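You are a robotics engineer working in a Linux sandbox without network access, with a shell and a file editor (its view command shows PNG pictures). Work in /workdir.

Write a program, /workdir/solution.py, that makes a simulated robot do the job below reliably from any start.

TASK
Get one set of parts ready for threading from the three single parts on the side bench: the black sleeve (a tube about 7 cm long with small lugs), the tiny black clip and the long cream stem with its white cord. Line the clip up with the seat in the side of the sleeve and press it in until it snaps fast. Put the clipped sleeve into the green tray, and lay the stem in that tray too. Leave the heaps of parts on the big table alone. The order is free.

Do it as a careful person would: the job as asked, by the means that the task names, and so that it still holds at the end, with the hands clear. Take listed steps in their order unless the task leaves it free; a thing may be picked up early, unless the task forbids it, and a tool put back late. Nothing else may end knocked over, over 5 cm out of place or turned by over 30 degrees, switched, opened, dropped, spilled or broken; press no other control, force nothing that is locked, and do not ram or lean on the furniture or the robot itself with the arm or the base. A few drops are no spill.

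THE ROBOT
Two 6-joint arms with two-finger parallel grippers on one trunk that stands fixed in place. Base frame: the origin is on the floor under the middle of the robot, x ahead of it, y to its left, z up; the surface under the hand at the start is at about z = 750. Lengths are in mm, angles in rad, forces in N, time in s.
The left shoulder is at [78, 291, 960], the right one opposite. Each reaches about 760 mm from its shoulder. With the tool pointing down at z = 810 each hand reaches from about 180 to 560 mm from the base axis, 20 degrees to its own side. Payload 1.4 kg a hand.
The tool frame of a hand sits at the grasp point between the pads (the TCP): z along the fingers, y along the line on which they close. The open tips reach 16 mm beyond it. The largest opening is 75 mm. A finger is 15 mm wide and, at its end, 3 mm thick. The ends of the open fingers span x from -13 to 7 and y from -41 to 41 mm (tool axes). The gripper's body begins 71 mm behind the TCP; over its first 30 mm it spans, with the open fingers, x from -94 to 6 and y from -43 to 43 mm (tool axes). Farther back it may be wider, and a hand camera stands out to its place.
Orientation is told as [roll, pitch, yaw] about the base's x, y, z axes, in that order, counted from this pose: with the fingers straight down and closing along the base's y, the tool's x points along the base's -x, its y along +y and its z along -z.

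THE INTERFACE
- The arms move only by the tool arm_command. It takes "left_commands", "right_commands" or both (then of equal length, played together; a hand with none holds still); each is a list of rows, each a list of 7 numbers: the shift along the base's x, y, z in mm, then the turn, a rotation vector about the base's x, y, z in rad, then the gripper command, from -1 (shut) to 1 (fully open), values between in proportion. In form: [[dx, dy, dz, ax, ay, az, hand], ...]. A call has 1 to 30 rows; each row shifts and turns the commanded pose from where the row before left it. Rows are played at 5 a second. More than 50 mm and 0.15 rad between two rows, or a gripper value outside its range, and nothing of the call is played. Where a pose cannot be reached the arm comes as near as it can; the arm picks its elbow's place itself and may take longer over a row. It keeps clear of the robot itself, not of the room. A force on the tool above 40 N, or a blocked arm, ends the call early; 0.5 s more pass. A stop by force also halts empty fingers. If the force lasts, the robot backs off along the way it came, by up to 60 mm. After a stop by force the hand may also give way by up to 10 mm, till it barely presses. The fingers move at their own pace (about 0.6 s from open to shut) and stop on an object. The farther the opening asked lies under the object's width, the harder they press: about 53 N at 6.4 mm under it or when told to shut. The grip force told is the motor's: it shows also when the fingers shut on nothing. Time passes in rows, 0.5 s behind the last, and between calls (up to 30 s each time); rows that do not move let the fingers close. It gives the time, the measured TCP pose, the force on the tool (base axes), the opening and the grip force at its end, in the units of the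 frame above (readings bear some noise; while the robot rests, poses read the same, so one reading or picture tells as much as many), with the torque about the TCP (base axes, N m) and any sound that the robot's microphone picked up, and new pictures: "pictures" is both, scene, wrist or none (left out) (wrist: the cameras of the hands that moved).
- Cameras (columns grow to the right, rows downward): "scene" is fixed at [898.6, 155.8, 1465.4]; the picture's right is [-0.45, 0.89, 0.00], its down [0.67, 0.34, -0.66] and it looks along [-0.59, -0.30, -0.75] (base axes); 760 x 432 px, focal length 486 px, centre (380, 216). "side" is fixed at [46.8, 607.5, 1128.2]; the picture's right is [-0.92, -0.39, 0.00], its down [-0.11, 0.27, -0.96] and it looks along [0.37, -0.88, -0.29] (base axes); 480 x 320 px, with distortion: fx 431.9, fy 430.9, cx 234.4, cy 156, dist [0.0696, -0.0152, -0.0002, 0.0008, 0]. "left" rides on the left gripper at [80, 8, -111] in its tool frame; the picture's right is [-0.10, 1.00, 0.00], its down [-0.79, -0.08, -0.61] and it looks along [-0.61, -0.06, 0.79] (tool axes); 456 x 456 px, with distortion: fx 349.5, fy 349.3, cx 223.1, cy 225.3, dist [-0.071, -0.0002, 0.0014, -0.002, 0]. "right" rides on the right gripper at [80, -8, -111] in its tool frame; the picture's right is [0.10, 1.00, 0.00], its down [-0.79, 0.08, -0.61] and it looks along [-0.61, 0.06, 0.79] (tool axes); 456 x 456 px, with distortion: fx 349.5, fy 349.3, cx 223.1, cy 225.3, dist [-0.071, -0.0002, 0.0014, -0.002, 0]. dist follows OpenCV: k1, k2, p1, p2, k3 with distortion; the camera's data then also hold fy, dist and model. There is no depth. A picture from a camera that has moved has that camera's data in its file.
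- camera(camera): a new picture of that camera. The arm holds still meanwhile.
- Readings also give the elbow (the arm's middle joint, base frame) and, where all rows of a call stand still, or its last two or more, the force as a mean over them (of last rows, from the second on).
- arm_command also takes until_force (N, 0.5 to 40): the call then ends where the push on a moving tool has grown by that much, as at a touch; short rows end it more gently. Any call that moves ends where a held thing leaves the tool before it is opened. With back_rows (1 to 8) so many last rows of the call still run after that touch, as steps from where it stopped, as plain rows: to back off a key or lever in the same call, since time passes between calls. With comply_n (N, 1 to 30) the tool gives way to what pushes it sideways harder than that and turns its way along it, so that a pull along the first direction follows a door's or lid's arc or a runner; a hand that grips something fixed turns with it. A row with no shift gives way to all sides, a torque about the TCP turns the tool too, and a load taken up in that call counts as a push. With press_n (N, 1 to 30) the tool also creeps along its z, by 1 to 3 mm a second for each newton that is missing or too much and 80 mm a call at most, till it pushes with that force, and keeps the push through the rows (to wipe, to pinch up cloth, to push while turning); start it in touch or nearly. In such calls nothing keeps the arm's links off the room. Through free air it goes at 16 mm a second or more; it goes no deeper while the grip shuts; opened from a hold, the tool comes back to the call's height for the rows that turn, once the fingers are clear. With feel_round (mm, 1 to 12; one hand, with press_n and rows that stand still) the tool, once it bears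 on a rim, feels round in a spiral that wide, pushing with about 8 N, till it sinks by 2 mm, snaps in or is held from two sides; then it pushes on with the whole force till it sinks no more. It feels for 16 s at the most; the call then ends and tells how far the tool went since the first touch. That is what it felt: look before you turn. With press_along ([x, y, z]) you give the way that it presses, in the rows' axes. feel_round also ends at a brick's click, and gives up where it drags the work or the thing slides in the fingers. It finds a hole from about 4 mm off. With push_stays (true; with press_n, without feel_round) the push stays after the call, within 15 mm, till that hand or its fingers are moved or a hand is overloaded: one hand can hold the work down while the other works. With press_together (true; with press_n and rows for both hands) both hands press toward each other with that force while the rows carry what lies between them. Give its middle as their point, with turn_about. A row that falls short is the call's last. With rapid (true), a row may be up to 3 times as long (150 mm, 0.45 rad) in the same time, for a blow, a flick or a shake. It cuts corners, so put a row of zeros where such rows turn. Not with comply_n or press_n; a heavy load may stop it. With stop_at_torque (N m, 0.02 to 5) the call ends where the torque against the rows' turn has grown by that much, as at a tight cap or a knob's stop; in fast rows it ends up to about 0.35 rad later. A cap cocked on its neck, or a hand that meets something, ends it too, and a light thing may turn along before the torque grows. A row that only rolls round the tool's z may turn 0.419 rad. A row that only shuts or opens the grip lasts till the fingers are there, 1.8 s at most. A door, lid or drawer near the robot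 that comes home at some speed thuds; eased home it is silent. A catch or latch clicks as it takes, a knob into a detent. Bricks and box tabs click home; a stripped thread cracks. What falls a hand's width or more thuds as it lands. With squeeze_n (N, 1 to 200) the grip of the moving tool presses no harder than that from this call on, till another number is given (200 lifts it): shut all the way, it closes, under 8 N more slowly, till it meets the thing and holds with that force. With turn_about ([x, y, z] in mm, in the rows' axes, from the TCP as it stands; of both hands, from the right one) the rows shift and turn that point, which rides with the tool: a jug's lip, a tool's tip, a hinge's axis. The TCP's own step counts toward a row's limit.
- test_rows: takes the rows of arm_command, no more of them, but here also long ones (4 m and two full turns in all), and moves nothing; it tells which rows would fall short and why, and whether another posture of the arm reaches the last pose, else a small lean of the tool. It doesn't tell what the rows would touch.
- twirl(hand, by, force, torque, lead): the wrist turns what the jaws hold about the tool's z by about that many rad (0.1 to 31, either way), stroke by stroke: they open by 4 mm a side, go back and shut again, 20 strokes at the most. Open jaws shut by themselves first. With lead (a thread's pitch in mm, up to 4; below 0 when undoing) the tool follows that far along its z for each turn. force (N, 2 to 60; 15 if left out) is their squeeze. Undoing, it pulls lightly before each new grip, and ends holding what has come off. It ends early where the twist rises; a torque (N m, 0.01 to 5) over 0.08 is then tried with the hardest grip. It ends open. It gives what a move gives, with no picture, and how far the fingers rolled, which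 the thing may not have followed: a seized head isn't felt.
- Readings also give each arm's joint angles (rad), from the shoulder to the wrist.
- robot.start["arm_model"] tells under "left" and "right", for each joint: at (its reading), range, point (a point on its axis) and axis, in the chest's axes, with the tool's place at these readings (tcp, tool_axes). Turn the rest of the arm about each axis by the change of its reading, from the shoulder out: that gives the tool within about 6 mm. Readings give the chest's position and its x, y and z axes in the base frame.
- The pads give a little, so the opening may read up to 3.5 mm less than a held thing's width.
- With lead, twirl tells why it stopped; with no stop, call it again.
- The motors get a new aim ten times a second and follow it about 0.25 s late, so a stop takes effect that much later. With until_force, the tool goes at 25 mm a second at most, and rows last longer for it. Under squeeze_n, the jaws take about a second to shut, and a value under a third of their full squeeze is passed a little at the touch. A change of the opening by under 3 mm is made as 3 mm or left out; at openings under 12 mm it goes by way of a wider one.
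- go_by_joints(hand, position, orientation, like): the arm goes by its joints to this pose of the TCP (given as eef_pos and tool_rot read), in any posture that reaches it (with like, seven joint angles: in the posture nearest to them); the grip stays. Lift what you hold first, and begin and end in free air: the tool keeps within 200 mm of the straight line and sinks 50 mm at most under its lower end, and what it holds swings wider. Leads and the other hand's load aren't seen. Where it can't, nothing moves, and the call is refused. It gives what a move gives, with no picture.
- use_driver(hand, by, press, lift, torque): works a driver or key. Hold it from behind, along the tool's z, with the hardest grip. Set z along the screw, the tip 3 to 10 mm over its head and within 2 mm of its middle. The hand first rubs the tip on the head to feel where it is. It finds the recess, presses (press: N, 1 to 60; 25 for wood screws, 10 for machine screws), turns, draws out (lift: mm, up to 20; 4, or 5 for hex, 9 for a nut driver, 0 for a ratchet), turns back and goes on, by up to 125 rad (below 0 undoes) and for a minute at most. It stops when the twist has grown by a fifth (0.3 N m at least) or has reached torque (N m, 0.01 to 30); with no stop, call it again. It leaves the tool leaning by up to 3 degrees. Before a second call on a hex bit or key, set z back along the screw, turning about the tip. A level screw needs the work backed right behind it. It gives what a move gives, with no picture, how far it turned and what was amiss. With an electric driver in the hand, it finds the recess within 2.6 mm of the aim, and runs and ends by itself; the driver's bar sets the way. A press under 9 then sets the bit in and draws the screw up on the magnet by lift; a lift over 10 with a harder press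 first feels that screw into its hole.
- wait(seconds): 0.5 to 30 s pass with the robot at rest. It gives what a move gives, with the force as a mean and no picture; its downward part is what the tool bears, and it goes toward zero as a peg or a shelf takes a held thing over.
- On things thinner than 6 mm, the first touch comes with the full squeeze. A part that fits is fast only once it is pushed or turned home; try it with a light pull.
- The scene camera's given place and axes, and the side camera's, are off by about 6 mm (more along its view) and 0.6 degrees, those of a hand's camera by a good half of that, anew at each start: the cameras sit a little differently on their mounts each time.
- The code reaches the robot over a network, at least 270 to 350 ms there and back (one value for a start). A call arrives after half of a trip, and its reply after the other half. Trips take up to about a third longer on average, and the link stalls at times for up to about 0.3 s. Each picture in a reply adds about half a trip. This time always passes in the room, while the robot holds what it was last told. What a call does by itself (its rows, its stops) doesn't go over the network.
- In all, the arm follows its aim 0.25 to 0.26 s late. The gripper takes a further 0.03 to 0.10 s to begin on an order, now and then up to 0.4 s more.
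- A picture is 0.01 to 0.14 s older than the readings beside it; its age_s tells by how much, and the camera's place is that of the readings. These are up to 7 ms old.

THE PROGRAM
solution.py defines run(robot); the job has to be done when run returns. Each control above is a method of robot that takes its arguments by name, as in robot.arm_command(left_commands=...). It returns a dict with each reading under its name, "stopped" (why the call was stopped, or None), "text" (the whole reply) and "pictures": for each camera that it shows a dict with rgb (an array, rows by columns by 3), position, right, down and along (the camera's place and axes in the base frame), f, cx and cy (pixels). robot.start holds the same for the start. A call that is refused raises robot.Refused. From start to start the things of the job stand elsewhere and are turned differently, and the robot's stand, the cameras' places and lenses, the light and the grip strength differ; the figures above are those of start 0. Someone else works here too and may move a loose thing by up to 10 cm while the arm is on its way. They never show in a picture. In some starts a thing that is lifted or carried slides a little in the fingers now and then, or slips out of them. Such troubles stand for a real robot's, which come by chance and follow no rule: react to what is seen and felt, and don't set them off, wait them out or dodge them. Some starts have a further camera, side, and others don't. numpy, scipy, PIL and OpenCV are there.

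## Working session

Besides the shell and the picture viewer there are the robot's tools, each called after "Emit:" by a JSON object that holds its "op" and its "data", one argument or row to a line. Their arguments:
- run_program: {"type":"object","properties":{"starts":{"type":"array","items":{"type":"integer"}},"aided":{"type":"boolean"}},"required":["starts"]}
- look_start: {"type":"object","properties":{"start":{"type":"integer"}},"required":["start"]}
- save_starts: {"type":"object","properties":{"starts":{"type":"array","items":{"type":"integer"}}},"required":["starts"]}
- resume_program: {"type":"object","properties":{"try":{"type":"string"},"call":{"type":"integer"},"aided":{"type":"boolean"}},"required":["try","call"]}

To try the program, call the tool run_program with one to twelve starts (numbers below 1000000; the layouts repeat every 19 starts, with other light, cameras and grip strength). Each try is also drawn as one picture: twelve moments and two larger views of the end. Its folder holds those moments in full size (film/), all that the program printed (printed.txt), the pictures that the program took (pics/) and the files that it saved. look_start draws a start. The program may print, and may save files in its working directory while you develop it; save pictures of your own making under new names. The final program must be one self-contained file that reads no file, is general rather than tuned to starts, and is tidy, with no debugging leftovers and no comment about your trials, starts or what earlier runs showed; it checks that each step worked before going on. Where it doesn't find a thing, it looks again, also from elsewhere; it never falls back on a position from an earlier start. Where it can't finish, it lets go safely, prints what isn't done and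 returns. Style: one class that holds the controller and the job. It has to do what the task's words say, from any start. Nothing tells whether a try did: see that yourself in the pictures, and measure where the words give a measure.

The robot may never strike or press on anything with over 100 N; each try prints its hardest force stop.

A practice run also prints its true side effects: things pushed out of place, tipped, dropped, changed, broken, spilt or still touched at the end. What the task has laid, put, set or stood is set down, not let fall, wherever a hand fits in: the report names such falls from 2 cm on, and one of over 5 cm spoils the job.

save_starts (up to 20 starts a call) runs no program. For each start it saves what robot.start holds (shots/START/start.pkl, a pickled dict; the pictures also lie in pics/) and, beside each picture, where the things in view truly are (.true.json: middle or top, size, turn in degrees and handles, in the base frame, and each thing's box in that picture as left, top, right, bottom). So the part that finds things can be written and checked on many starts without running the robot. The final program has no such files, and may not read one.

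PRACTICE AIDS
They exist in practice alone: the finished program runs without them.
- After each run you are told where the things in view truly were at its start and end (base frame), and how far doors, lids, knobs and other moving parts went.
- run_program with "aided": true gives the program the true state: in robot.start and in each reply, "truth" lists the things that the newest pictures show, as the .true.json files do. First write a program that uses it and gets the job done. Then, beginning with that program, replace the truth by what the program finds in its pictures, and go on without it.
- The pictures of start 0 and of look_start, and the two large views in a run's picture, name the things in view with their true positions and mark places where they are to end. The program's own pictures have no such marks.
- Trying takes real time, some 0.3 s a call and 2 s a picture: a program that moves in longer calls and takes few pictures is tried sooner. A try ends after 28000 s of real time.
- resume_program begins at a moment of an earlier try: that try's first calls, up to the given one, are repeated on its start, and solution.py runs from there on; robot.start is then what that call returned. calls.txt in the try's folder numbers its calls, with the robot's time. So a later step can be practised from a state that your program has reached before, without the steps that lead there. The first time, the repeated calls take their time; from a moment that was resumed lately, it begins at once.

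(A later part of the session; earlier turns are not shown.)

```bash
cd /workdir && cat src/geo.py src/ctl.py
```

```text
"""Snap the clip into the sleeve, then lay the sleeve and the stem in the green tray.

Lengths are in mm, angles in rad. The pose of a thing is [x, y, z, roll, pitch, yaw] in the base
frame; its shape is a list of convex parts, each given by its corner points.
"""
import collections
import contextlib
import itertools
import re
from types import SimpleNamespace

import cv2
import numpy as np
from scipy.ndimage import map_coordinates
from scipy.optimize import least_squares
from scipy.spatial.transform import Rotation

TABLE = 750.0
UP = np.array([0.0, 0.0, 1.0])
FINGERS_DOWN = np.diag([-1.0, 1.0, -1.0])
HANDS = ("left", "right")
JOINTS = [0, 1, 3, 4, 5, 6]                      # the readings that belong to real joints
STIFFNESS = np.array([80e3, 80e3, 80e3, 10e3, 10e3, 10e3])    # N mm / rad
FULL_GAP = 75.0
CRUISE = 835.0                                   # fingertip height that clears the tray
PARK_HEIGHT = 940.0
TIP = np.array([1.4, 0.0, 16.0])                 # middle of the fingers' ends, tool frame
WRIST = np.array([-44.0, 0.0, -240.0])           # end of the forearm, tool frame
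MOTOR = np.array([-115.0, 0.0, -235.0])          # the wrist's motor, tool frame
BODY = np.array([-44.0, 0.0, -125.0])            # middle of the gripper's body, tool frame
CAMERA = np.array([80.0, 0.0, -111.0])
TRUNK_FRONT, TRUNK_TOP = 190.0, 885.0


# ---------------------------------------------------------------- geometry

def turn(vector):
    return Rotation.from_rotvec(vector).as_matrix()


def turn_between(start, end):
    return Rotation.from_matrix(end @ start.T).as_rotvec()


def heading(yaw):
    return np.array([np.cos(yaw), np.sin(yaw), 0.0])


def wrap(angle, period=2 * np.pi):
    return (angle + period / 2) % period - period / 2


def attitude(yaw, lean=(0, 0, 0)):
    """Tool axes: fingers down, turned by yaw, then leaned by a rotation vector."""
    return turn(lean) @ turn(yaw * UP) @ FINGERS_DOWN


def yaw_and_lean(axes):
    """The inverse of attitude."""
    axis = np.cross(UP, -axes[:, 2])
    lean = axis / np.sinc(np.arccos(np.clip(-axes[2, 2], -1, 1)) / np.pi)
    level = turn(-lean) @ axes
    return np.arctan2(-level[1, 0], -level[0, 0]), lean


def led(pose, lead):
    """A (position, axes) pair moved on by a shift and a turn."""
    return pose[0] + lead[:3], turn(lead[3:]) @ pose[1]


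def axes_of(pose):
    return Rotation.from_euler("xyz", pose[3:]).as_matrix()


def placed(parts, pose):
    axes = axes_of(pose)
    return [part @ axes.T + pose[:3] for part in parts]


def local(points, pose):
    return (points - pose[:3]) @ axes_of(pose)


def raised(pose, height):
    return pose + (0, 0, height, 0, 0, 0)


def carried(pose, old, new):
    """The pose that lies to a level thing at new as this one lies to it at old."""
    x, y, _ = new[:3] + axes_of(new) @ local(pose[:3], old)
    return np.r_[x, y, pose[2:5], pose[5] + new[5] - old[5]]


def box(xs, ys, zs):
    return np.array(list(itertools.product(xs, ys, zs)), float)


def tube(*rings):
    """A body round the x axis, from its (x, radius) rings."""
    a = np.linspace(0, 2 * np.pi, 36, endpoint=False)
    return np.vstack([np.c_[np.full(len(a), x), r * np.cos(a), r * np.sin(a)] for x, r in rings])


def rod(start, end, radius):
    directions = np.array([d / np.linalg.norm(d) for d in box(*[(-1, 0, 1)] * 3) if d.any()])
    return np.vstack([start + radius * directions, end + radius * directions])


def rounded_plate(half_x, half_y, radius, z):
    a = np.linspace(0, np.pi / 2, 5)
    corner = np.c_[half_x - radius + radius * np.cos(a), half_y - radius + radius * np.sin(a)]
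    ring = np.vstack([corner * signs for signs in itertools.product((1, -1), repeat=2)])
    return np.c_[ring, np.full(len(ring), z)]


def fingertips(gap):
    """The last 20 mm of both fingers, tool frame."""
    return [np.vstack([box((6.6, -3.85), (s * gap / 2, s * (gap / 2 + 2.8)), (16,)),
                       box((6.6, -24.9), (s * gap / 2, s * (gap / 2 + 6.3)), (-4,))]) for s in (-1, 1)]


def finger_roots(gap):
    """The rest of both fingers and the gripper's body, tool frame."""
    roots = [np.vstack([box((6.6, -25), (s * gap / 2, s * (gap / 2 + 6.3)), (-4,)),
                        box((6.6, -80), (s * gap / 2, s * (gap / 2 + 34)), (-60,))]) for s in (-1, 1)]
    return roots + [box((10, -94), (-75, 75), (-56, -75))]


def box_distance(points, pose, half):
    """How far points lie outside a level rectangle, seen from above; inside counts negative."""
    beyond = abs(local(points, pose)[..., :2]) - half
    return np.linalg.norm(np.maximum(beyond, 0), axis=-1) + np.minimum(beyond.max(-1), 0)


# ---------------------------------------------------------------- the things

SLEEVE = ([tube((-34, 8.4), (-6.65, 8.4)), tube((-6.65, 7.5), (15.2, 7.5)), tube((15.2, 7.5), (34, 7.7))]
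          + [tube((x - 0.8, 8.8), (x + 0.8, 8.8)) for x in (10.6, 15.2)]
          + [box((x - 0.8, x + 0.8), (-11.1, 11.1), (-2.2, 2.2)) for x in (-8.4, 10.6, 15.2)]
          + [box((-4, 8.1), (-4.2, 4.2), (0, 8.1))])
SLEEVE_RADIUS = 8.4
SEAT = np.array([2.0, 0.0, 6.8])                 # where the loose clip's foot rests on the sleeve
CLIP = [box((-6, 6), (-4, 4), (-2.5, 2.5))]
CLIP_HEIGHT = 5.0
CLIP_FOOT = 2.0                                  # how far the held clip stands out of the fingers
PRESS_GAP = 3.0                                  # fingertips this far apart bear on both sides of the clip
BLUR_DEPTH = 2.0                                 # blur shrinks a dark figure, so it seems this much lower
TRAY_HALF = np.array([170.0, 100.0])
TRAY_HEIGHT = 45.0
TRAY_FLOOR = 2.5
TRAY = [np.vstack([rounded_plate(174.7, 104.7, 19, z) for z in (42, TRAY_HEIGHT)]),
        np.vstack([rounded_plate(170, 100, 16, 42), rounded_plate(166.5, 96.5, 14.5, 0)])]
STEM_RADIUS = 3.5
SHAFT_LENGTH = 202.0                             # the stem's cream part
STEM_LENGTH = 225.0                              # from the head's end to the end of the white tip
CORD_FREE = 1045.0                               # height of the stem's head at which the cord clears the tray
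EASY_REACH = 600.0                               # how far from a shoulder the tray is still easy to fill
CRAMPED = 800.0                                  # cost from which on a pose is shunned
UNSEEN = 0.1                                     # chance that ground out of the picture is taken
MOST_TRIES, MOST_ROUNDS = 8, 36                  # tries of one step, and of all steps together

# How far from a shoulder each thing is looked for.
RANGES = {"clip": 600, "sleeve": 690, "stem": 780, "tray": 780}
# The share of its outline that has to fit the picture: to know a thing, and to follow it between the fingers.
FIT_TO_KNOW = {"clip": 0.37, "sleeve": 0.48}
FIT_TO_FOLLOW = {"clip": 0.19, "sleeve": 0.41}

# A grip is [x, y, z, lean, yaw] in the axes of the thing; grips and resting places carry a cost.
LEANS = (0.0, 0.17, -0.17, 0.35, -0.35, 0.5, -0.5)
FLIPS = (0.0, np.pi)
TRAY_GRIPS = ([(1.5 * abs(x) + 400 * abs(lean), np.array([x, side * 98.5, 24, lean, flip]))
               for x in range(-140, 141, 20) for side in (-1, 1) for lean in LEANS for flip in FLIPS]
              + [(150 + 1.5 * abs(y), np.array([side * 168.5, y, 24, 0, np.pi / 2 + flip]))
                 for y in (-30, 0, 30) for side in (-1, 1) for flip in FLIPS])
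STEM_GRIPS = [(0.2 * abs(x - 80) + 300 * abs(lean), np.array([x, 0, -3, lean, flip]))
              for x in range(50, 171, 15) for lean in LEANS for flip in FLIPS]
SLEEVE_GRIPS = [(500 * abs(lean), np.array([-23 - 3.4 * np.cos(flip), 0, -6, lean, flip]))
                for lean in LEANS for flip in FLIPS]


def in_hand(pose, grip):
    """The hand's pose for a grip on a thing."""
    axes = axes_of(pose)
    return pose[:3] + axes @ grip[:3], axes @ turn(grip[4] * UP) @ attitude(0, (0, -grip[3], 0))


def clears_trunk(tip, axes):
    x, _, z = ((np.vstack([CAMERA, box((6, -94), (-50, 50), (-71,))]) - TIP) @ axes.T + tip).T
    return ((x > TRUNK_FRONT) | (z > TRUNK_TOP)).all()


def clears_tray(tip, axes, tray):
    """Whether the hand in this pose stays off the tray's walls, with its fingers a little open."""
    for part in fingertips(30) + finger_roots(30):
        corners = (part - TIP) @ axes.T + tip
        points = np.linspace(corners[:, None], corners[None], 9).reshape(-1, 3)
        distance = box_distance(points[points[:, 2] < TABLE + TRAY_HEIGHT + 8], tray, TRAY_HALF)
        if not ((distance > 10).all() or (distance < -18).all()):
            return False
    return True


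def in_tray(tray, x, y, z, roll, yaw):
    return np.r_[tray[:3] + axes_of(tray) @ (x, y, z + TRAY_FLOOR), roll, 0, tray[5] + yaw]


def stem_rests(tray):
    """Poses for the stem along the tray, with room for the cord in front of its head."""
    return [(0.3 * abs(y) + 300 * abs(roll), in_tray(tray, -92 * np.cos(flip), y, STEM_RADIUS, roll, flip))
            for y in (-55, -30, 30, 55) for flip in FLIPS for roll in LEANS]


def sleeve_rests(tray):
    """Poses for the sleeve on the tray's floor."""
    rests = [(300 * abs(roll), in_tray(tray, x, y, SLEEVE_RADIUS, roll, yaw))
             for x in range(-130, 131, 26) for y in range(-60, 61, 20)
             for yaw in np.arange(8) * np.pi / 4 for roll in LEANS]
    return [(cost, rest) for cost, rest in rests
            if box_distance(stretch(rest, -36, 36), tray, TRAY_HALF).max() < -35]


def stretch(pose, start, end):
    """Points along the x axis of a thing."""
    return pose[:3] + np.outer(np.linspace(start, end, 15), heading(pose[5]))


def stem_pose(ends):
    """The stem's pose: at the end of its head, with x along the shaft."""
    dx, dy, _ = ends[1] - ends[0]
    return np.r_[ends[0, :2], TABLE + STEM_RADIUS, 0, 0, np.arctan2(dy, dx)]


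def end_for_end(stem):
    return stem + np.r_[SHAFT_LENGTH * heading(stem[5]), 0, 0, np.pi]


# ---------------------------------------------------------------- the robot and its job

Plan = collections.namedtuple("Plan", "cost grip rest")
Sighting = collections.namedtuple("Sighting", "name outlook x y")


class Setback(Exception):
    """A step did not work out; the job lets go, looks again and tries anew."""


class OutOfReach(Setback):
    """The arm fell short; its next plan leaves more reach to spare."""


class Job:
    """Drives the two arms, one at a time, through the job.

    Places are those of the point between the fingertips; axes are the tool's true axes.
    """

    def __init__(self, robot):
        self.robot = robot
        self.state = robot.start
        self.sounds = []
        self.arms = [self.describe_arm(name, robot.start["arm_model"][name]) for name in HANDS]
        for arm in self.arms:
            self.arm = arm
            arm.aim = self.read_pose()
        self.view = None
        self.scene_drop = 0.0
        self.sightings = {}
        self.mistakes = set()
        self.tray = None
        self.tray_home = None
        self.stowed = set()
        self.stem_in_tray = None
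        self.clip_was_seated = False

    # ------------------------------------------------------------ readings and kinematics

    def describe_arm(self, name, model):
        chest = np.array(self.state["chest position"], float)
        chest_axes = np.array(self.state["chest axes"], float)
        hinges = np.array(model["axis"], float)[JOINTS] @ chest_axes
        u, _, vt = np.linalg.svd((np.array(model["tool_axes"], float) @ chest_axes).T)
        return SimpleNamespace(
            name=name, zero=np.array(model["at"])[JOINTS], limits=np.array(model["range"])[JOINTS],
            pivots=np.array(model["point"])[JOINTS] @ chest_axes + chest,
            hinges=hinges / np.linalg.norm(hinges, axis=1)[:, None],
            tcp=np.array(model["tcp"]) @ chest_axes + chest, tool=u @ vt,
            grip=1.0, caution=0.0, lead=np.zeros(6), rising=np.zeros(6),
            tilt=np.zeros(3), fingers=np.zeros(3), mount=None, measured_at=None, taken_at=None)

    def for_each_arm(self, reckon):
        """What reckon gives for each arm in turn; the present arm stays the one at work."""
        present, results = self.arm, []
        for arm in self.arms:
            self.arm = arm
            results.append(reckon())
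        self.arm = present
        return results

    def reading(self, name):
        return np.array(self.state[f"{self.arm.name}_{name}"], float)

    def read_pose(self):
        return self.reading("eef_pos"), axes_of(np.r_[0, 0, 0, self.reading("tool_rot")]) @ FINGERS_DOWN

    def bearing(self, point):
        x, y, _ = point - self.arm.pivots[0]
        return np.arctan2(y, x)

    def tilt_at(self, point):
        """The turn from the tool's axes as read to its true axes; it goes round with the shoulder."""
        return turn(turn(self.bearing(point) * UP) @ self.arm.tilt)

    def pose(self):
        tcp, axes = self.read_pose()
        axes = self.tilt_at(tcp) @ axes
        return tcp + axes @ (TIP + self.arm.fingers), axes

    def as_read(self, tip, axes):
        tcp = tip - axes @ (TIP + self.arm.fingers)
        return tcp, self.tilt_at(tcp).T @ axes

    def kinematics(self, angles):
        """The TCP, the tool's axes and the Jacobian at these joint angles."""
        arm, rotation, shift, joints = self.arm, np.eye(3), np.zeros(3), []
        for pivot, hinge, own in zip(arm.pivots, arm.hinges, turn(arm.hinges * (angles - arm.zero)[:, None])):
            joints.append((rotation @ pivot + shift, rotation @ hinge))
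            shift = shift + rotation @ (pivot - own @ pivot)
            rotation = rotation @ own
        tcp = rotation @ arm.tcp + shift
        pivots, hinges = np.transpose(joints, (1, 0, 2))
        return tcp, rotation @ arm.tool, np.c_[np.cross(hinges, tcp - pivots), hinges].T

    def reaches(self, tip, axes, spare=10):
        """Whether the arm can take this pose, with some reach and joint travel to spare."""
        arm = self.arm
        tcp, axes = self.as_read(tip + (spare + arm.caution) * heading(self.bearing(tip)), axes)
        swing, roll = self.bearing(tcp), wrap(yaw_and_lean(axes)[0] - self.bearing(tcp))
        angles = np.r_[swing * arm.hinges[0, 2], 0.6, 1.5, 1.0, np.pi / 2, roll * arm.hinges[5, 2]]
        for _ in range(25):
            at, now, jacobian = self.kinematics(angles)
            step = np.linalg.lstsq(jacobian, np.r_[tcp - at, turn_between(now, axes)], rcond=1e-7)[0]
            if abs(step).max() < 1e-3:
                return bool((angles > arm.limits[:, 0] + 0.05).all() and (angles < arm.limits[:, 1] - 0.05).all())
            angles += step * min(1, 0.4 / abs(step).max())
        return False

    def leaned(self, pose, grip):
        """The hand's pose for holding a thing in the air: leaned outward about it, or lower, as reach demands."""
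        tip, axes = in_hand(pose, grip)
        for drop, angle in itertools.product((0, 40, 80, 120), np.arange(0, 1.25, 0.1)):
            lean = turn(angle * heading(self.bearing(tip) - np.pi / 2))
            hand = pose[:3] + lean @ (tip - pose[:3]) - drop * UP, lean @ axes
            if hand[0][2] > min(tip[2], CRUISE) - 1 and self.reaches(*hand, 25):
                return hand
        raise OutOfReach("the arm cannot lift so high")

    # ------------------------------------------------------------ motion

    def play(self, path, **options):
        """Lead the commanded pose through the (TCP, axes) of path, one row for each."""
        arm, rows = self.arm, []
        for tcp, axes in path:
            shift, spin = np.round(tcp - arm.aim[0], 1), np.round(turn_between(arm.aim[1], axes), 3)
            arm.aim = arm.aim[0] + shift, turn(spin) @ arm.aim[1]
            rows.append(np.r_[shift, spin, arm.grip].tolist())
        for first in range(0, len(rows), 30):
            self.state = self.robot.arm_command(**{f"{arm.name}_commands": rows[first:first + 30]}, **options)
            self.sounds += re.findall(r"heard: (.*)", self.state["text"])
            if self.state["stopped"] or ("out of reach" in self.state["text"] and np.array(rows)[:, :6].any()):
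                arm.aim = self.read_pose()
                if self.state["stopped"]:
                    raise Setback(self.state["stopped"])
                raise OutOfReach(f"the {arm.name} arm fell short")

    def lead(self):
        """How far the command is ahead of the tool: a shift and a turn."""
        (tcp, axes), aim = self.read_pose(), self.arm.aim
        return np.r_[aim[0] - tcp, turn_between(axes, aim[1])]

    def aim_for(self, tip, axes, lead):
        return led(self.as_read(tip, axes), lead)

    def line(self, start, end, step):
        """Even rows from one commanded pose to another, turning the way that the wrist can."""
        ends = []
        for tcp, axes in (start, end):
            yaw, lean = yaw_and_lean(axes)
            ends.append(np.r_[tcp, self.bearing(tcp) + wrap(yaw - self.bearing(tcp)), lean])
        change = ends[1] - ends[0]
        count = int(max(np.linalg.norm(change[:3]) / step, (abs(change[3]) + np.linalg.norm(change[4:])) / 0.12)) + 1
        return [(p[:3], attitude(p[3], p[4:])) for p in np.linspace(*ends, count + 1)[1:]]

    def move(self, tip, axes=None, step=25, free=True, tolerance=None):
        """Go straight to a pose; with a tolerance, correct till the fingertips are that near."""
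        axes = self.pose()[1] if axes is None else axes
        for _ in range(4):
            self.play(self.line(self.arm.aim, self.aim_for(tip, axes, self.arm.lead), step))
            if free:
                self.arm.lead = self.lead()
            if tolerance is None or np.linalg.norm(self.pose()[0] - tip) < tolerance:
                break

    def travel(self, tip, axes, height=CRUISE, tolerance=6):
        """Go to a pose by way of a safe height."""
        here = self.pose()[0]
        height = max(height, min(here[2], tip[2]))
        if here[2] < height - 8:
            self.move(np.r_[here[:2], height])
        if tip[2] < height - 8:
            self.move(np.r_[tip[:2], height], axes, step=35)
        self.move(tip, axes, step=35, tolerance=tolerance)

    def hold(self, lead):
        """Bring the command to this lead over the tool, which friction keeps where it is."""
        self.play(self.line(self.arm.aim, led(self.read_pose(), lead), 12))

    def rise(self, height):
        """Lift straight off: all joints are first brought to the verge of moving."""
        tcp, axes = led(self.read_pose(), self.arm.rising)
        self.play(self.line(self.arm.aim, (tcp, axes), 25) + self.line((tcp, axes), (tcp + height * UP, axes), 8))
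        self.arm.lead = self.arm.rising = self.lead()

    def stroke(self, shift, axes):
        """Rise and come straight down again, to end shifted by this much and turned to these axes.

        Small moves stick in the joints; strokes that all run alike end where they are aimed.
        """
        end = self.arm.aim[0] + shift
        askew = turn_between(self.pose()[1], axes)
        turned = turn(askew * (abs(askew) > (0.015, 0.015, 0.03))) @ self.arm.aim[1]
        self.rise(15)
        aside = (end + 25 * UP + 8 * heading(self.bearing(end) + np.pi / 2), turned)
        self.play(self.line(self.arm.aim, aside, 25) + [aside]
                  + [(end + height * UP, turned) for height in (25, 25, 19, 14, 10, 7, 4.5, 2.5, 1, 0)])

    def touch_down(self, floor):
        """Lower the hand till it, or what it holds, meets a floor at about this fingertip height."""
        tip, axes = self.pose()
        for depth in range(6, 40, 6):
            self.move(np.r_[tip[:2], floor - depth], axes, step=4, free=False)
            if self.pose()[0][2] > floor - depth + 4:
                return self.hold(self.arm.lead)
        raise Setback("the hand felt no floor")

    def set_gap(self, gap):
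        grip = round(min(2 * gap / FULL_GAP - 1, 1), 3)
        if grip != self.arm.grip:
            self.arm.grip = grip
            self.play([self.arm.aim] * 4)

    def park(self):
        """Put the arm beside the work, where it hides nothing."""
        tip = np.r_[self.arm.pivots[0][:2], PARK_HEIGHT] + (150, 0, 0)
        if np.linalg.norm(self.pose()[0] - tip) > 40:
            self.travel(tip, attitude(0), tolerance=None)

    # ------------------------------------------------------------ looking

    def hand_parts(self):
        (tip, axes), gap = self.pose(), self.reading("finger_gap")
        return [(part - TIP) @ axes.T + tip for part in fingertips(gap) + finger_roots(gap)]

    def look(self):
        """A picture from the hand's camera, placed rigidly on the hand and with the fingers marked as hiding."""
        arm, (tcp, axes) = self.arm, self.read_pose()
        view = make_view(self.robot.camera(camera=arm.name)["pictures"][arm.name])
        arm.mount = arm.mount or ((view.eye - tcp) @ axes, axes.T @ view.axes)
        axes = self.tilt_at(tcp) @ axes
        view.eye, view.axes, view.hidden = tcp + axes @ arm.mount[0], axes @ arm.mount[1], self.hand_parts()
        return view

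    def arm_parts(self):
        (tip, axes), elbow = self.pose(), self.reading("elbow")
        wrist, motor, body, camera = (np.array([WRIST, MOTOR, BODY, CAMERA]) - TIP) @ axes.T + tip
        return self.hand_parts() + [rod(self.arm.pivots[1], elbow, 60), rod(elbow, wrist, 60),
                                    rod(wrist, motor, 65), rod(wrist, body, 70), rod(body, camera, 30)]

    def overview(self):
        """A picture from the scene camera, with both arms marked as hiding."""
        view = make_view(self.robot.camera(camera="scene")["pictures"]["scene"])
        view.eye -= self.scene_drop * UP
        view.hidden = [part for parts in self.for_each_arm(self.arm_parts) for part in parts]
        return view

    def fit_fingers(self, view):
        """How far the fingertips are off their supposed place in the picture just taken, and how sure that is."""
        (tip, axes), shape = self.pose(), fingertips(self.reading("finger_gap"))
        bare = SimpleNamespace(**{**vars(view), "hidden": []})
        return fit_outline(bare, view.warm, lambda offset: [(part - TIP + offset) @ axes.T + tip for part in shape],
                           np.zeros(3), (3, 3, 3), 16, keep=near_tips)

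    def measure_hand(self):
        """Over bare wood, with open fingers: find the hand's true tilt and its fingertips in the picture."""
        (tip, axes), views, fits = self.pose(), [], []
        roomy = heading(0) if tip[0] < TRUNK_FRONT + 110 else -heading(self.bearing(tip))
        for way in (None, axes[:, 1], axes[:, 0]):
            if way is not None:
                self.move(tip + way * np.copysign(40, way @ roomy), axes)
            views.append(self.look())
            fits.append(self.fit_fingers(views[-1]))
        tilts = [tilt for pair in itertools.combinations(views, 2) if (tilt := fit_tilt(*pair)) is not None]
        offset, share = max(fits, key=lambda fit: fit[1])
        if tilts:
            self.arm.tilt = self.arm.tilt + turn(-self.bearing(tip) * UP) @ np.mean(tilts, 0)
        if share > 0.7:
            self.arm.fingers = self.arm.fingers + offset
        if tilts and share > 0.7:
            self.arm.measured_at = tip
        self.log("hand", np.degrees(tilts), np.degrees(self.arm.tilt), offset, share if share > 0.7 else 0.0)
        self.move(tip, axes)
```

```bash
cd /workdir && cat src/see.py; cat build.py; cat ed.py lg.py
```

```text
# ---------------------------------------------------------------- pictures

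def make_view(picture):
    """A picture with its camera model and the colour measures that tell the things apart."""
    u, _, vt = np.linalg.svd(np.array([picture["right"], picture["down"], picture["along"]], float).T)
    matrix = np.array([[picture["f"], 0, picture["cx"]],
                       [0, picture.get("fy", picture["f"]), picture["cy"]], [0, 0, 1]], float)
    rgb = cv2.GaussianBlur(np.asarray(picture["rgb"], np.float32), (0, 0), 0.6)
    r, g, b = np.log(cv2.GaussianBlur(rgb, (0, 0), 0.8) + 8).transpose(2, 0, 1)
    ridge = cv2.morphologyEx(r, cv2.MORPH_TOPHAT, disc(21)) > 0.3
    return SimpleNamespace(
        eye=np.array(picture["position"], float), axes=u @ vt, matrix=matrix,
        lens=np.array(picture.get("dist", [0] * 5), float), size=np.array(rgb.shape[1::-1]), hidden=[],
        rgb=rgb, warm=rgb @ np.float32([1, 0.2, -0.35]), orange=rgb @ np.float32([1, 0, -0.8]),
        bright=g, yellow=2 * g - r - b, green=(g - r > 0.12 + 0.1 * ridge) & (g - b > 0.05),
        wood=(r - g > np.clip(0.4 * np.percentile(r - g, 85), 0.04, 0.12)) & (g - b > 0.08))


def project(view, points):
    q = (np.atleast_2d(points) - view.eye) @ view.axes
    x, y = (q[:, :2] / np.maximum(q[:, 2:], 5)).T.clip(-1.5, 1.5)
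    k1, k2, p1, p2, k3 = view.lens
    r = x * x + y * y
    bent = np.c_[x * k + 2 * p1 * x * y + p2 * (r + 2 * x * x), y * k + p1 * (r + 2 * y * y) + 2 * p2 * x * y]
    return bent * np.diag(view.matrix)[:2] + view.matrix[:2, 2]


def on_plane(view, pixels, z):
    flat = cv2.undistortPoints(np.array(pixels, float).reshape(-1, 1, 2), view.matrix, view.lens)[:, 0]
    rays = np.c_[flat, np.ones(len(flat))] @ view.axes.T
    return view.eye + rays * ((z - view.eye[2]) / np.minimum(rays[:, 2:], -1e-3))


def silhouette(view, parts):
    mask = np.zeros(view.size[::-1], np.uint8)
    for part in parts:
        cv2.fillConvexPoly(mask, cv2.convexHull(project(view, part).round().astype(np.int32)), 1)
    return mask


def disc(diameter):
    return cv2.getStructuringElement(cv2.MORPH_ELLIPSE, (int(diameter) | 1,) * 2)


def grown(mask, pixels):
    return cv2.dilate(mask.astype(np.uint8), disc(2 * pixels + 1)) > 0


def pixels_per_mm(view):
    return view.matrix[0, 0] / max(view.eye[2] - TABLE, 100)


def patches(view, mask, z, ground, whole=False):
    """The mask's connected patches that have the ground round them, measured on a level plane."""
    count, labels, stats, _ = cv2.connectedComponentsWithStats(mask.astype(np.uint8))
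    for k in range(1, count):
        left, top, width, height, area = stats[k]
        if area < 5 or (whole and min(left, top, *(view.size - (left + width, top + height))) < 2):
            continue
        window = np.s_[max(top - 8, 0):top + height + 8, max(left - 8, 0):left + width + 8]
        own = labels[window] == k
        ring = grown(own, 6) & ~grown(own, 3)
        if ground[window][ring].mean() < 0.55:
            continue
        rows, columns = np.nonzero(labels == k)
        points = on_plane(view, np.c_[columns, rows], z)
        spread, directions = np.linalg.eigh(np.cov(points[:, :2].T))
        yield SimpleNamespace(
            points=points, middle=points.mean(0), yaw=np.arctan2(directions[1, 1], directions[0, 1]),
            length=np.sqrt(12 * spread[1]), width=np.sqrt(12 * max(spread[0], 0)), pixels=(rows, columns))


def find_black_parts(view):
    """Poses at which the picture may show the sleeve and the clip, the likeliest first."""
    shade = view.orange / np.maximum(
        cv2.morphologyEx(view.orange, cv2.MORPH_CLOSE, disc(34 * pixels_per_mm(view))), 10)
    mask = (shade < 0.58) & ~grown(silhouette(view, view.hidden) | view.green, 2)
    found = {"sleeve": [], "clip": []}
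    for patch in patches(view, mask, TABLE + 5, view.wood, whole=True):
        for name, length, width, z in (("sleeve", 72, 20, SLEEVE_RADIUS), ("clip", 12, 8.5, CLIP_HEIGHT / 2)):
            misfit = (np.hypot(np.log(patch.length / length), 0.7 * np.log((patch.width + 1) / (width + 1)))
                      + 0.5 * shade[patch.pixels].min())
            if misfit < (0.45 if name == "sleeve" else 0.8):
                middle = on_plane(view, project(view, patch.middle), TABLE + z)[0]
                found[name].append((misfit, np.r_[middle, 0, 0, patch.yaw]))
    return {name: [pose for _, pose in sorted(hits, key=lambda hit: hit[0])] for name, hits in found.items()}


def sample(view, image, points):
    """The image's values where the picture shows these points; zero beyond its edges."""
    pixels = project(view, points.reshape(-1, 3))
    return map_coordinates(image, pixels.T[::-1], float, order=1).reshape(points.shape[:-1])


def cream_stretches(view):
    """The two ends of each straight cream-coloured stretch on the wood, the longest first."""
    scale = pixels_per_mm(view)
    yellow = np.where(grown(view.green, 2), np.percentile(view.yellow, 25), view.yellow)
    bright, yellow, blue = (
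        cv2.morphologyEx(cv2.GaussianBlur(image, (0, 0), max(0.5, scale)), cv2.MORPH_TOPHAT, disc(22 * scale))
        for image in (view.bright, yellow, np.log(view.rgb[..., 2] + 8)))
    glare = cv2.morphologyEx(np.uint8((view.rgb[..., 1] > 238) & (blue > 0.1)), cv2.MORPH_OPEN, disc(4 * scale + 1))
    mask = ((bright > 0.17) & (yellow > 0.045) | (glare > 0)) & ~grown(silhouette(view, view.hidden) | view.green, 2)
    stretches = []
    for patch in sorted(patches(view, mask, TABLE + STEM_RADIUS, view.wood), key=lambda patch: -patch.length):
        if 35 < patch.length < 260 and patch.width < min(18, patch.length / 3):
            along = (patch.points - patch.middle) @ heading(patch.yaw)
            stretches.append(patch.middle + np.outer([along.min(), along.max()], heading(patch.yaw)))
    return stretches


def breadth(view, pose, start, end):
    """A measure of how broad the bright thing is that lies along this part of the pose's x axis."""
    across = np.outer(np.linspace(-12, 12, 49), heading(pose[5] + np.pi / 2))
    profile = sample(view, view.rgb[..., 1], stretch(pose, start, end)[:, None] + across).mean(0)
    return np.maximum(profile / max(profile[:3].mean(), profile[-3:].mean(), 1) - 1, 0).sum() + 1e-6


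def find_stems(view):
    """Poses at which the picture may show the stem; one of its ends has to lie in the open.

    The head is broader than the shaft and ends in the thin cord; the other end goes on in the white tip.
    """
    lit = cv2.morphologyEx(view.bright, cv2.MORPH_CLOSE, disc(22 * pixels_per_mm(view)))
    open_ground = (lit > np.percentile(view.bright, 75) - 0.9) & ~grown(silhouette(view, view.hidden) | view.green, 2)
    stems = []
    for ends in cream_stretches(view):
        shaft, verdicts = min(np.linalg.norm(ends[1] - ends[0]) - 25, 35), []
        for pose in (stem_pose(ends), stem_pose(ends[::-1])):
            if sample(view, open_ground, stretch(pose, -13, 0)).min() > 0.5:
                step = breadth(view, pose, 3, 22) - breadth(view, pose, -18, -5)
                headness = np.clip(step / breadth(view, pose, shaft, shaft + 20) - 0.62, -0.4, 0.5)
                verdicts.append((abs(headness), pose if headness > 0 else end_for_end(pose)))
        if verdicts:
            stems.append(max(verdicts, key=lambda verdict: verdict[0])[1])
    return stems


def fit_tray(view, patch, guesses):
    """Fit the tray to a green patch, from the first of the guesses that cover it best; gives its pose or None."""
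    shown = silhouette(view, view.hidden) == 0

    def overlap(pose):
        covered = silhouette(view, placed(TRAY, pose)) > 0
        return np.count_nonzero(covered & patch & shown) / max(np.count_nonzero((covered | patch) & shown), 1)

    image = 200 - 160 * cv2.GaussianBlur(view.green.astype(np.float32), (0, 0), 1.0)
    overlaps = np.array([overlap(guess) for guess in guesses])
    guess = guesses[np.argmax(overlaps > overlaps.max() - 0.012)]
    pose, share = fit_outline(view, image, lambda pose: placed(TRAY, pose), guess, (8, 8, 3, 0, 0, 0.1), 25, step=4)
    return pose if share > 0.3 and overlap(pose) > 0.65 else None


def find_trays(view):
    """The pose of the tray in a list, if the picture shows at least one end of it."""
    mask = cv2.morphologyEx(view.green.astype(np.uint8), cv2.MORPH_OPEN, disc(5))
    _, labels, stats, _ = cv2.connectedComponentsWithStats(mask)
    for k in 1 + np.argsort(-stats[1:, cv2.CC_STAT_AREA])[:2]:
        points, guesses = on_plane(view, np.argwhere(labels == k)[::7, ::-1], TABLE + TRAY_HEIGHT)[:, :2], []
        for yaw in np.arange(0, np.pi, np.pi / 24):
            axes = turn(yaw * UP)[:2, :2]
            low, high = (points @ axes).min(0) + TRAY_HALF + 5, (points @ axes).max(0) - TRAY_HALF - 5
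            guesses += [np.r_[axes @ middle, TABLE + 2, 0, 0, yaw] for middle in itertools.product(*zip(low, high))]
        if (pose := fit_tray(view, labels == k, guesses)) is not None:
            return [pose]
    return []


def refit_tray(view, tray):
    """The tray's pose as a hand's picture of its nearest walls shows it, or None."""
    shifts = sorted(box(*[range(-36, 37, 9)] * 2, (0,)) @ axes_of(tray).T, key=np.linalg.norm)
    return fit_tray(view, view.green, [tray + np.r_[shift, 0, 0, 0] for shift in shifts])


def tray_is_at(view, pose):
    """Whether the picture shows next to no green outside this pose of the tray, and no wood inside it."""
    figure, margin = silhouette(view, placed(TRAY, pose)) > 0, 14 * pixels_per_mm(view)
    brown = view.wood & (view.orange > 0.5 * view.rgb[..., 0])
    wrong = (view.green & ~grown(figure, margin)) | (brown & ~grown(~figure, margin))
    wrong = cv2.morphologyEx(wrong.astype(np.uint8), cv2.MORPH_OPEN, disc(5))
    return wrong.sum() <= 0.03 * figure.sum()


def thin_and_white(view):
    blue = view.rgb[..., 2]
    return cv2.morphologyEx(blue, cv2.MORPH_TOPHAT, disc(7)) > 0.17 * blue


def clutter(view):
    """Where the picture shows something other than wood or the tray, the thin white cord included."""
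    return grown((thin_and_white(view) | ~view.wood) & ~grown(view.green, 3), 4)


def cord_hangs_out(view, tray):
    """Whether the picture shows a thin white line that runs from the tray out over the wood."""
    dark = view.bright < np.percentile(view.bright, 75) - 0.9
    bulky = cv2.morphologyEx(np.uint8(~view.wood), cv2.MORPH_OPEN, disc(9))
    mask = thin_and_white(view) & ~grown(silhouette(view, view.hidden + placed(TRAY, tray)) | dark | bulky, 3)
    return any(patch.length > 35 and box_distance(patch.points, tray, TRAY_HALF).max() < 220
               and box_distance(patch.points, tray, TRAY_HALF).min() < 70
               for patch in patches(view, grown(mask, 1), TABLE, view.wood))


def tray_contents(view):
    """The names of the things that the picture shows with the tray's green round them."""
    green = cv2.morphologyEx(view.green.astype(np.uint8), cv2.MORPH_OPEN, disc(5))
    if not green.any():
        return set()
    red, shade, _ = (view.rgb / np.median(view.rgb[view.green], 0)).transpose(2, 0, 1)
    inside = cv2.morphologyEx(green, cv2.MORPH_CLOSE, disc(30 * pixels_per_mm(view)), borderValue=0) > 0
    inside &= ~view.green & ~grown(silhouette(view, view.hidden), 3)
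    names = set()
    for name, mask, length, width in (("sleeve", shade < 0.6, 40, 10), ("stem", red > 1.35, 60, 4)):
        for patch in patches(view, grown(mask & inside, 1), TABLE + 6, view.green):
            if patch.length > length and patch.width > width:
                names.add(name)
    return names


def grain(view):
    """The fine pattern of the wood, and where the picture shows it well."""
    level = np.log(view.rgb.sum(2) + 20)
    pattern = level - cv2.GaussianBlur(level, (0, 0), 5)
    usable = ~grown(~view.wood | (silhouette(view, view.hidden) > 0), 12)
    return (128 + 1200 * pattern).clip(0, 255).astype(np.uint8), usable


def fit_tilt(first, second):
    """The turn that sets two views right, from how the table's grain moves between them, or None."""
    (pattern, usable), (other, other_usable) = grain(first), grain(second)
    rows, columns = np.indices(pattern.shape)
    ground = on_plane(first, np.c_[columns.ravel(), rows.ravel()], TABLE)
    lookup = project(second, ground).astype(np.float32).reshape(*pattern.shape, 2)
    usable &= cv2.remap(other_usable.astype(np.uint8), lookup, None, cv2.INTER_NEAREST) > 0
    usable &= np.linalg.norm(ground - first.eye, axis=1).reshape(pattern.shape) < 2 * (first.eye[2] - TABLE)
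    other = cv2.remap(other, lookup, None, cv2.INTER_LINEAR)
    marks = cv2.goodFeaturesToTrack(pattern, 400, 0.002, 9, blockSize=9,
                                    mask=cv2.erode(usable.astype(np.uint8), disc(21), borderValue=0))
    if marks is None:
        return None
    there = cv2.calcOpticalFlowPyrLK(pattern, other, marks, None, winSize=(25, 25), maxLevel=2)[0]
    back = cv2.calcOpticalFlowPyrLK(other, pattern, there, None, winSize=(25, 25), maxLevel=2)[0]
    sure = np.linalg.norm(back - marks, axis=2)[:, 0] < 0.5
    if sure.sum() < 25:
        return None
    rays = on_plane(first, marks[sure], TABLE) - first.eye
    pixels = project(second, on_plane(first, there[sure], TABLE))
    spread = np.array([0.08, 0.08, 8, 0.01, 0.01, 0.01, 0.07, 0.07, 0.07])

    def misfit(values):
        x = values * spread
        normal = turn((x[0], x[1], 0)) @ UP
        points = rays * ((TABLE + x[2] - first.eye[2]) / (rays @ normal))[:, None]
        moved = (points - turn(x[6:]) @ (second.eye - first.eye)) @ turn(x[3:6]) + second.eye
        return np.r_[(project(second, moved) - pixels).ravel(), 0.3 * values]

    fit = least_squares(misfit, np.zeros(9), loss="soft_l1", f_scale=1)
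    fit = least_squares(misfit, fit.x, loss="cauchy", f_scale=0.3)
    if (np.hypot(*fit.fun[:-9].reshape(-1, 2).T) < 0.7).sum() < 25:
        return None
    return -(fit.x * spread)[[0, 1, 8]]


def outside(polygon, pixels):
    """How far each pixel lies outside a convex polygon."""
    edges = np.roll(polygon, -1, 0) - polygon
    normals = np.c_[edges[:, 1], -edges[:, 0]] / np.maximum(np.hypot(*edges.T), 1e-9)[:, None]
    return (pixels @ normals.T - (normals * polygon).sum(1)).max(1)


def outline(view, parts, step):
    """Visible samples of the parts' common outline: two corner numbers, a blend and the normal."""
    pixels = [project(view, part) for part in parts]
    hulls = [cv2.convexHull(p.astype(np.float32), returnPoints=False)[:, 0] for p in pixels]
    polygons = [p[hull] for p, hull in zip(pixels, hulls)]
    covers = [cv2.convexHull(project(view, part).astype(np.float32))[:, 0] for part in view.hidden]
    samples, first = [], 0
    for polygon, hull, part in zip(polygons, hulls, parts):
        edges = np.roll(polygon, -1, 0) - polygon
        lengths = np.hypot(*edges.T)
        marks = np.r_[0, np.cumsum(lengths)]
        arc = np.arange(step / 2, marks[-1], step)
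        i = np.searchsorted(marks, arc) - 1
        blend = (arc - marks[i]) / lengths[i]
        at = polygon[i] + edges[i] * blend[:, None]
        normals = np.c_[edges[i, 1], -edges[i, 0]] / lengths[i, None]
        seen = ((at > 4) & (at < view.size - 5)).all(1)
        for other in polygons:
            if other is not polygon:
                seen &= (outside(other, at) > 0) & (outside(other, at + 2 * normals) > 0.5)
        for cover in covers:
            seen &= (outside(cover, at) > 2.5) & (outside(cover, at + 3 * normals) > 2.5)
        samples.append(np.c_[first + hull[i], first + np.roll(hull, -1)[i], blend, normals][seen])
        first += len(part)
    samples = np.vstack(samples)
    return samples[:, 0].astype(int), samples[:, 1].astype(int), samples[:, 2:3], samples[:, 3:]


def nearest_edges(image, at, normals, reach):
    """Distance along each normal to the best dark-to-bright edge, and that edge's strength."""
    steps = np.arange(-reach - 1, reach + 1.01, 0.5)
    profile = 0
    for side in (-0.7, 0, 0.7):
        p = (at + side * normals[:, ::-1] * (-1, 1))[:, None] + steps[:, None] * normals[:, None]
        profile = profile + map_coordinates(image, [p[..., 1], p[..., 0]], order=1, mode="nearest") / 3
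    slope, steps = profile[:, 2:] - profile[:, :-2], steps[1:-1]
    merit = slope / np.sqrt(np.maximum(profile[:, 1:-1], 0) + 40) * np.exp(-0.3 * (steps / reach) ** 2)
    i = np.argmax(merit[:, 1:-1], 1) + 1
    before, peak, after = (slope[np.arange(len(at)), i + k] for k in (-1, 0, 1))
    between = 0.5 * (before - after) / np.minimum(before - 2 * peak + after, -1e-6)
    return steps[i] + 0.5 * between.clip(-1, 1), peak


def fit_outline(view, image, shape, guess, spread, reach, step=1.5, keep=None):
    """Fit the parameters of shape to a dark figure's edges; gives them and the share that fits.

    spread is how far each parameter may be off the guess, reach how many pixels the outline may be.
    """
    guess, spread = np.array(guess, float), np.array(spread, float)
    free, x = np.nonzero(spread)[0], guess.copy()
    for radius in [r for r in (40, 25, 16, 12, 8, 5, 3, 2, 2) if r <= reach]:
        a, b, blend, normals = outline(view, shape(x), step)

        def pixels(values):
            corners = np.vstack(shape(values))
            return project(view, corners[a] * (1 - blend) + corners[b] * blend)

        if len(a) and keep:
            kept = keep(pixels(x))
            a, b, blend, normals = a[kept], b[kept], blend[kept], normals[kept]
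        if len(a) < 8:
            return guess, 0.0
        at = pixels(x)
        gaps, strength = nearest_edges(image, at, normals, radius)
        trust = ((strength - 2) / 8).clip(0, 1)
        slopes = np.array([((pixels(x + 1e-3 * np.diag(spread)[j]) - at) * normals).sum(1) * 1e3 for j in free]).T
        move = np.zeros(len(free))
        for softness in (radius, radius / 2, radius / 3, max(radius / 5, 0.5), max(radius / 5, 0.5)):
            weight = 1.5 * trust / (1 + ((gaps - slopes @ move) / softness) ** 2) ** 2
            move = np.linalg.solve(slopes.T @ (slopes * weight[:, None]) + np.eye(len(free)),
                                   slopes.T @ (weight * gaps) - (x - guess)[free] / spread[free])
        x[free] += move * spread[free]
    return x, float(np.mean((abs(gaps - slopes @ move) < 1) * trust))


def fit_part(view, name, guess, reach):
    """Fit the sleeve or the clip as it lies; gives its pose and the share of its outline that fits.

    White highlights on the sleeve are dimmed first. The clip is too small to tell its own height.
    """
    if name == "clip":
        return fit_outline(view, view.warm, lambda pose: placed(CLIP, pose), guess, (10, 10, 0, 0, 0, 0.2), reach)
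    tint = view.warm[view.wood].sum() / max(view.orange[view.wood].sum(), 1)
    dimmed = np.minimum(view.warm, 1.3 * tint * view.orange)
    pose, share = fit_outline(view, dimmed, lambda pose: placed(SLEEVE, pose),
                              guess * (1, 1, 1, 0.6, 0, 1), (10, 10, 3, 0.05, 0, 0.2), reach)
    pose[:3] += (view.eye - pose[:3]) * BLUR_DEPTH / (view.eye[2] - pose[2])
    return pose, share


def fit_any_way(view, name, guess):
    """Fits of the sleeve or the clip that begin from a rough guess, turned and shifted in several ways."""
    if name == "clip":
        return [fit_part(view, name, guess + (0, 0, 0, 0, 0, yaw), 5) for yaw in np.arange(4) * np.pi / 4]
    return [fit_part(view, name, guess + np.r_[aside * axes_of(guess)[:, 1], 0, 0, flip], 16)
            for aside in (0, -3, 3) for flip in FLIPS]


def dark_stretch(view, origin, direction, reach):
    """Where along a line the wood is hidden by something: from and to, counted from origin."""
    steps = np.arange(-reach, reach, 0.1)
    profile = sample(view, view.orange, origin + np.outer(steps, direction))
    slope = profile[8:] - profile[:-8]
    return steps[4 + slope.argmin()], steps[4 + slope.argmax()]


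def near_tips(pixels):
    """Which of the fingers' pixels lie near their ends; these point up in a hand's picture."""
    return pixels[:, 1] < pixels[:, 1].min() + 38
import sys,os,re
parts=['geo','see','ctl','job']
s=''.join(open(f'src/{p}.py').read() for p in parts)
if sys.argv[1:]==['final']:
    s=s.replace('\n    def log(self, *a, **k):\n        pass\n','')
    s=re.sub(r'^ *self\.log\(.*\)\n','',s,flags=re.M)
    s+='\n\ndef run(robot):\n    Job(robot).work()\n'
    assert 'log(' not in s.replace('np.log(','')
else:
    for a in sys.argv[1:]: s+='\n\n'+open(f'src/{a}.py').read()
open('solution.py','w').write(s)
compile(s,'solution.py','exec'); print(len(s.splitlines()),'lines')
class F:
    def __init__(s,n): s.p=f'/workdir/src/{n}.py'; s.t=open(s.p).read()
    def rep(s,a,b):
        assert s.t.count(a)==1,(s.t.count(a),a); s.t=s.t.replace(a,b); return s
    def between(s,a,b,new):
        i=s.t.index(a); k=s.t.index(b,i+1) if b else len(s.t); s.t=s.t[:i]+new+s.t[k:]; return s
    def save(s): open(s.p,'w').write(s.t)
"""replay helper: views as the job saw them"""
from t9 import *
from mont import mont
def pics(run):
    return sorted(glob.glob(f'runs/{run}/pics/*.png'))
def picat(run,n):
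    """picture file of spy call n (1-based)"""
    log=pickle.load(open(f'runs/{run}/log.pkl','rb'))
    k=sum(1 for c in log[:n] if c[0]=='camera')
    return [f for f in pics(run) if not f.split('/')[-1].startswith('000')][k-1]
class Rep(Job):
    pass
def jobat(run,n,arm=None):
    """a Job with the hand calibration as logged up to call n, and the view of that call"""
    import re
    log=pickle.load(open(f'runs/{run}/log.pkl','rb')); i=int(run.split('start')[1])
    st=pickle.load(open(f'shots/{i%19}/start.pkl','rb')); f=picat(run,n)
    d=json.load(open(f.replace('.png','.json'))); d['rgb']=cv2.imread(f)[:,:,::-1]
    cam=log[n-1][1]['camera']
    j=Job(SimpleNamespace(start=st,camera=lambda camera:{'pictures':{cam:d}})); j.state={**st,**([{}]+[c[2] for c in log[:n] if c[0]=='arm_command'])[-1]}
    for l in open(f'runs/{run}/more.txt'):
        m=re.match(r'\[(\d+)\] (\w) hand (.*)',l)
        if m and int(m[1])<n:
            a=j.arms['lr'.index(m[2])]; v=re.findall(r'\[([^\[\]]*)\]',m[3]); 
            a.tilt=np.radians(np.array(v[-2].split(),float))
            if float(l.split()[-1])>0.6: a.fingers=a.fingers+np.array(v[-1].split(),float)
    if cam=='scene': return j,j.overview()
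    j.arm=j.arms[HANDS.index(cam)]
    return j,j.look()
def truthat(run,n):
    T={}
    for k,kw,o in pickle.load(open(f'runs/{run}/log.pkl','rb'))[:n]:
        for t in o.get('truth',[]): T[t['name'].split()[-1]]=t
    return {k:np.r_[t['centre'],0,0,np.radians(t.get('yaw',0))] for k,t in T.items()}
def show(v,masks=(),parts=()):
    im=np.ascontiguousarray((255*(v.rgb/255)**0.7).astype(np.uint8)[:,:,::-1])
    for m,c in zip(masks,((0,0,255),(255,0,0),(0,255,255))):
        cv2.drawContours(im,cv2.findContours(m.astype(np.uint8),cv2.RETR_LIST,cv2.CHAIN_APPROX_NONE)[0],-1,c,1)
    for p,c in zip(parts,((255,0,255),(255,255,0))):
        a,b,bl,n=outline(v,p,4); C=np.vstack(p)
        if len(a):
            for q in project(v,C[a]*(1-bl)+C[b]*bl): cv2.circle(im,tuple(q.round().astype(int).tolist()),1,c,-1)
    return im
```

```bash
cd /workdir && ls runs | tail -14 && cat runs/062_start172/printed.txt && cut -c1-200 runs/062_start172/more.txt | head -90
```

```text
060_start165
061_start165
062_start160
062_start171
062_start172
062_start173
062_start174
062_start175
062_start176
062_start177
062_start178
062_start179
062_start180
062_start181
  [26] MOVED tray [546.0, -271.0, 784.0] [546.0, -270.0, 772.0]
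Setback: the clip is nowhere to be seen.
   at [243]
Setback: the clip is nowhere to be seen.
   at [261]
Setback: the clip is nowhere to be seen.
   at [280]
Setback: the clip is nowhere to be seen.
   at [299]
Not done: the clip is not fast in the sleeve; the sleeve is not in the tray.
[3] r search tray 0 [ 519.7 -165.7  752.2    0.     0.     1.6]
[3] r left the stem is not in the tray the clip is not fast in the sleeve the sleeve is not in the tray
[4] r search stem 0 [282.3 -83.5 753.5   0.    0.    0.2]
[11] r hand [[ 2.46 -1.01 -0.42] [ 2.48  0.01  0.36] [ 3.23 -1.74 -2.01]] [ 2.29 -1.73 -0.69] [-2.42 -1.09  1.39] 0.91
[14] r tray [ 0.  98.5 24.   0.   0. ] [ 6.2  0.3  0.   0.   0.  -0. ] [  20. -100.    0.    0.    0.    0.]
[19] r clasp tray 2.8 [ 426.1 -168.   771.2]
  [26] MOVED tray [546.0, -271.0, 784.0] [546.0, -270.0, 772.0]
[31] r search tray 0 [ 542.7 -261.6  746.4    0.     0.     1.6]
[31] r left the stem is not in the tray the tray is not back in its place the clip is not fast in the sleeve the sleeve is not in the tray
[32] r search stem 0 [277.9 -83.1 753.5   0.    0.    0.2]
[40] r hand [[-0.23 -0.53  0.57] [-0.49 -0.67  0.54] [-1.39 -1.31  1.03]] [ 1.2  -1.84  0.02] [ 0.   -0.01  0.  ] 0.91
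[42] r stem [298.5 -95.9 753.5   0.    0.    0.2]
[42] r stem plan [50.  0. -3.  0.  0.] [ 517.3 -355.   756.     0.     0.     1.6]
[50] r clasp stem 4.8 [348.  -86.8 749.2]
[58] r walls [ 3.5 -0.2  0.   0.   0.  -0. ]
[68] r stowed stem True
[71] r search tray 0 [ 538.2 -261.7  748.1    0.     0.     1.6]
[71] r left the tray is not back in its place the clip is not fast in the sleeve the sleeve is not in the tray
[78] r hand [[ 0.28 -0.27 -0.84] [ 0.93 -0.49 -1.39] [ 1.36 -0.09 -1.8 ]] [ 2.04 -2.18 -1.32] [ 0.28 -0.03 -0.49] 0.91
[81] r tray [ 0.  98.5 24.   0.   0. ] [ 6.3 -8.7  0.   0.   0.  -0. ] [-18.4  96.    0.    0.    0.   -0. ]
[85] r clasp tray 2.8 [ 447.9 -271.5  774.5]
[92] r search tray 0 [ 515.  -169.4  750.4    0.     0.     1.6]
[92] r left the clip is not fast in the sleeve the sleeve is not in the tray
[93] r search sleeve 0 [261.6  13.6 758.4   0.    0.   -3. ]
[94] r search clip 0 [272.2  78.4 752.5   0.    0.    2.9]
[100] l hand [[ 1.02 -1.37 -1.96] [ 1.69 -0.64 -1.93] [ 0.89 -0.96 -3.3 ]] [ 1.55  0.17 -2.4 ] [-1.57 -1.1   0.09] 0.94
[102] l recognise clip [275.3  67.6 752.5] [  0.    0.  171.3] 1.49
[104] l recognise sleeve [267.5   1.2 759.1] [-0.4  0.  10.7] 1.85
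[104] l sleeve plan [-26.4   0.   -6.   -0.2   0. ] [260.  120.  758.4   0.    0.    0. ]
[108] l recognise sleeve [268.1   3.  760.3] [-0.3  0.  10.9] 1.83
[113] l clasp sleeve 18.4 [242.5  -1.9 754.1]
[129] l search tray 0 [ 515.3 -169.6  750.6    0.     0.     1.6]
[129] l left the clip is not fast in the sleeve the sleeve is not in the tray
[130] l search sleeve 0 [256.6 129.5 758.4   0.    0.    3.1]
[131] l search clip 0 [272.9  78.4 752.5   0.    0.    2.9]
[135] l recognise clip [275.2  67.4 752.5] [  0.    0.  170.8] 1.47
[137] l recognise sleeve [264.7 118.  758.6] [  0.4   0.  359.5] 1.94
[137] l sleeve plan [-26.4   0.   -6.   -0.2   0. ] [260.   40.  758.4   0.    0.    0. ]
[141] l recognise sleeve [263.  118.3 758.7] [  0.8   0.  359.7] 1.88
[146] l clasp sleeve 18.4 [237.5 117.1 753. ]
[162] l search tray 0 [ 515.5 -169.7  750.3    0.     0.     1.6]
[162] l left the clip is not fast in the sleeve the sleeve is not in the tray
[163] l search sleeve 0 [255.2  48.4 758.4   0.    0.    3.1]
[164] l search clip 0 [273.1  77.8 752.5   0.    0.    2.9]
[168] l recognise clip [275.1  67.8 752.5] [  0.   0. 170.] 1.66
[170] l recognise sleeve [260.6  36.1 759.6] [ -0.1   0.  360.1] 1.95
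[170] l sleeve plan [-26.4   0.   -6.   -0.2   0. ] [260.  160.  758.4   0.    0.    0. ]
[174] l recognise sleeve [260.7  37.9 759.7] [  0.1   0.  360.7] 1.92
[179] l clasp sleeve 18.4 [235.2  38.1 753.7]
[194] l search tray 0 [ 515.6 -169.8  750.1    0.     0.     1.6]
[194] l left the clip is not fast in the sleeve the sleeve is not in the tray
[195] l search sleeve 0 [256.3 171.1 758.4   0.    0.    3.1]
[196] l search clip 0 [273.3  78.1 752.5   0.    0.    2.9]
[199] l recognise clip [275.4  67.9 752.5] [  0.    0.  171.5] 1.75
[201] l recognise sleeve [263.2 159.7 757.9] [ -0.    0.  359.4] 1.91
[201] l sleeve plan [-26.4   0.   -6.   -0.2   0. ] [260.   80.  758.4   0.    0.    0. ]
[205] l recognise sleeve [261.7 160.3 758.4] [  1.    0.  359.7] 1.86
[210] l clasp sleeve 18.4 [235.5 161.1 752.3]
[225] l search tray 0 [ 515.5 -169.7  749.8    0.     0.     1.6]
[225] l left the clip is not fast in the sleeve the sleeve is not in the tray
[226] l search sleeve 0 [258.2  89.1 758.4   0.    0.    3.1]
[243] SETBACK the clip is nowhere to be seen
[245] r search tray 0 [ 515.6 -169.8  750.1    0.     0.     1.6]
[245] r left the clip is not fast in the sleeve the sleeve is not in the tray
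[246] r search sleeve 0 [258.5  89.  758.4   0.    0.    3.1]
[261] SETBACK the clip is nowhere to be seen
[264] r search tray 0 [ 515.5 -169.7  749.9    0.     0.     1.6]
[264] r left the clip is not fast in the sleeve the sleeve is not in the tray
[265] r search sleeve 0 [258.4  89.  758.4   0.    0.    3.1]
[280] SETBACK the clip is nowhere to be seen
[283] r search tray 0 [ 515.6 -169.7  750.1    0.     0.     1.6]
[283] r left the clip is not fast in the sleeve the sleeve is not in the tray
[284] r search sleeve 0 [258.5  89.  758.4   0.    0.    3.1]
[299] SETBACK the clip is nowhere to be seen
[302] r search tray 0 [ 515.6 -169.8  750.2    0.     0.     1.6]
[302] r left the clip is not fast in the sleeve the sleeve is not in the tray
```

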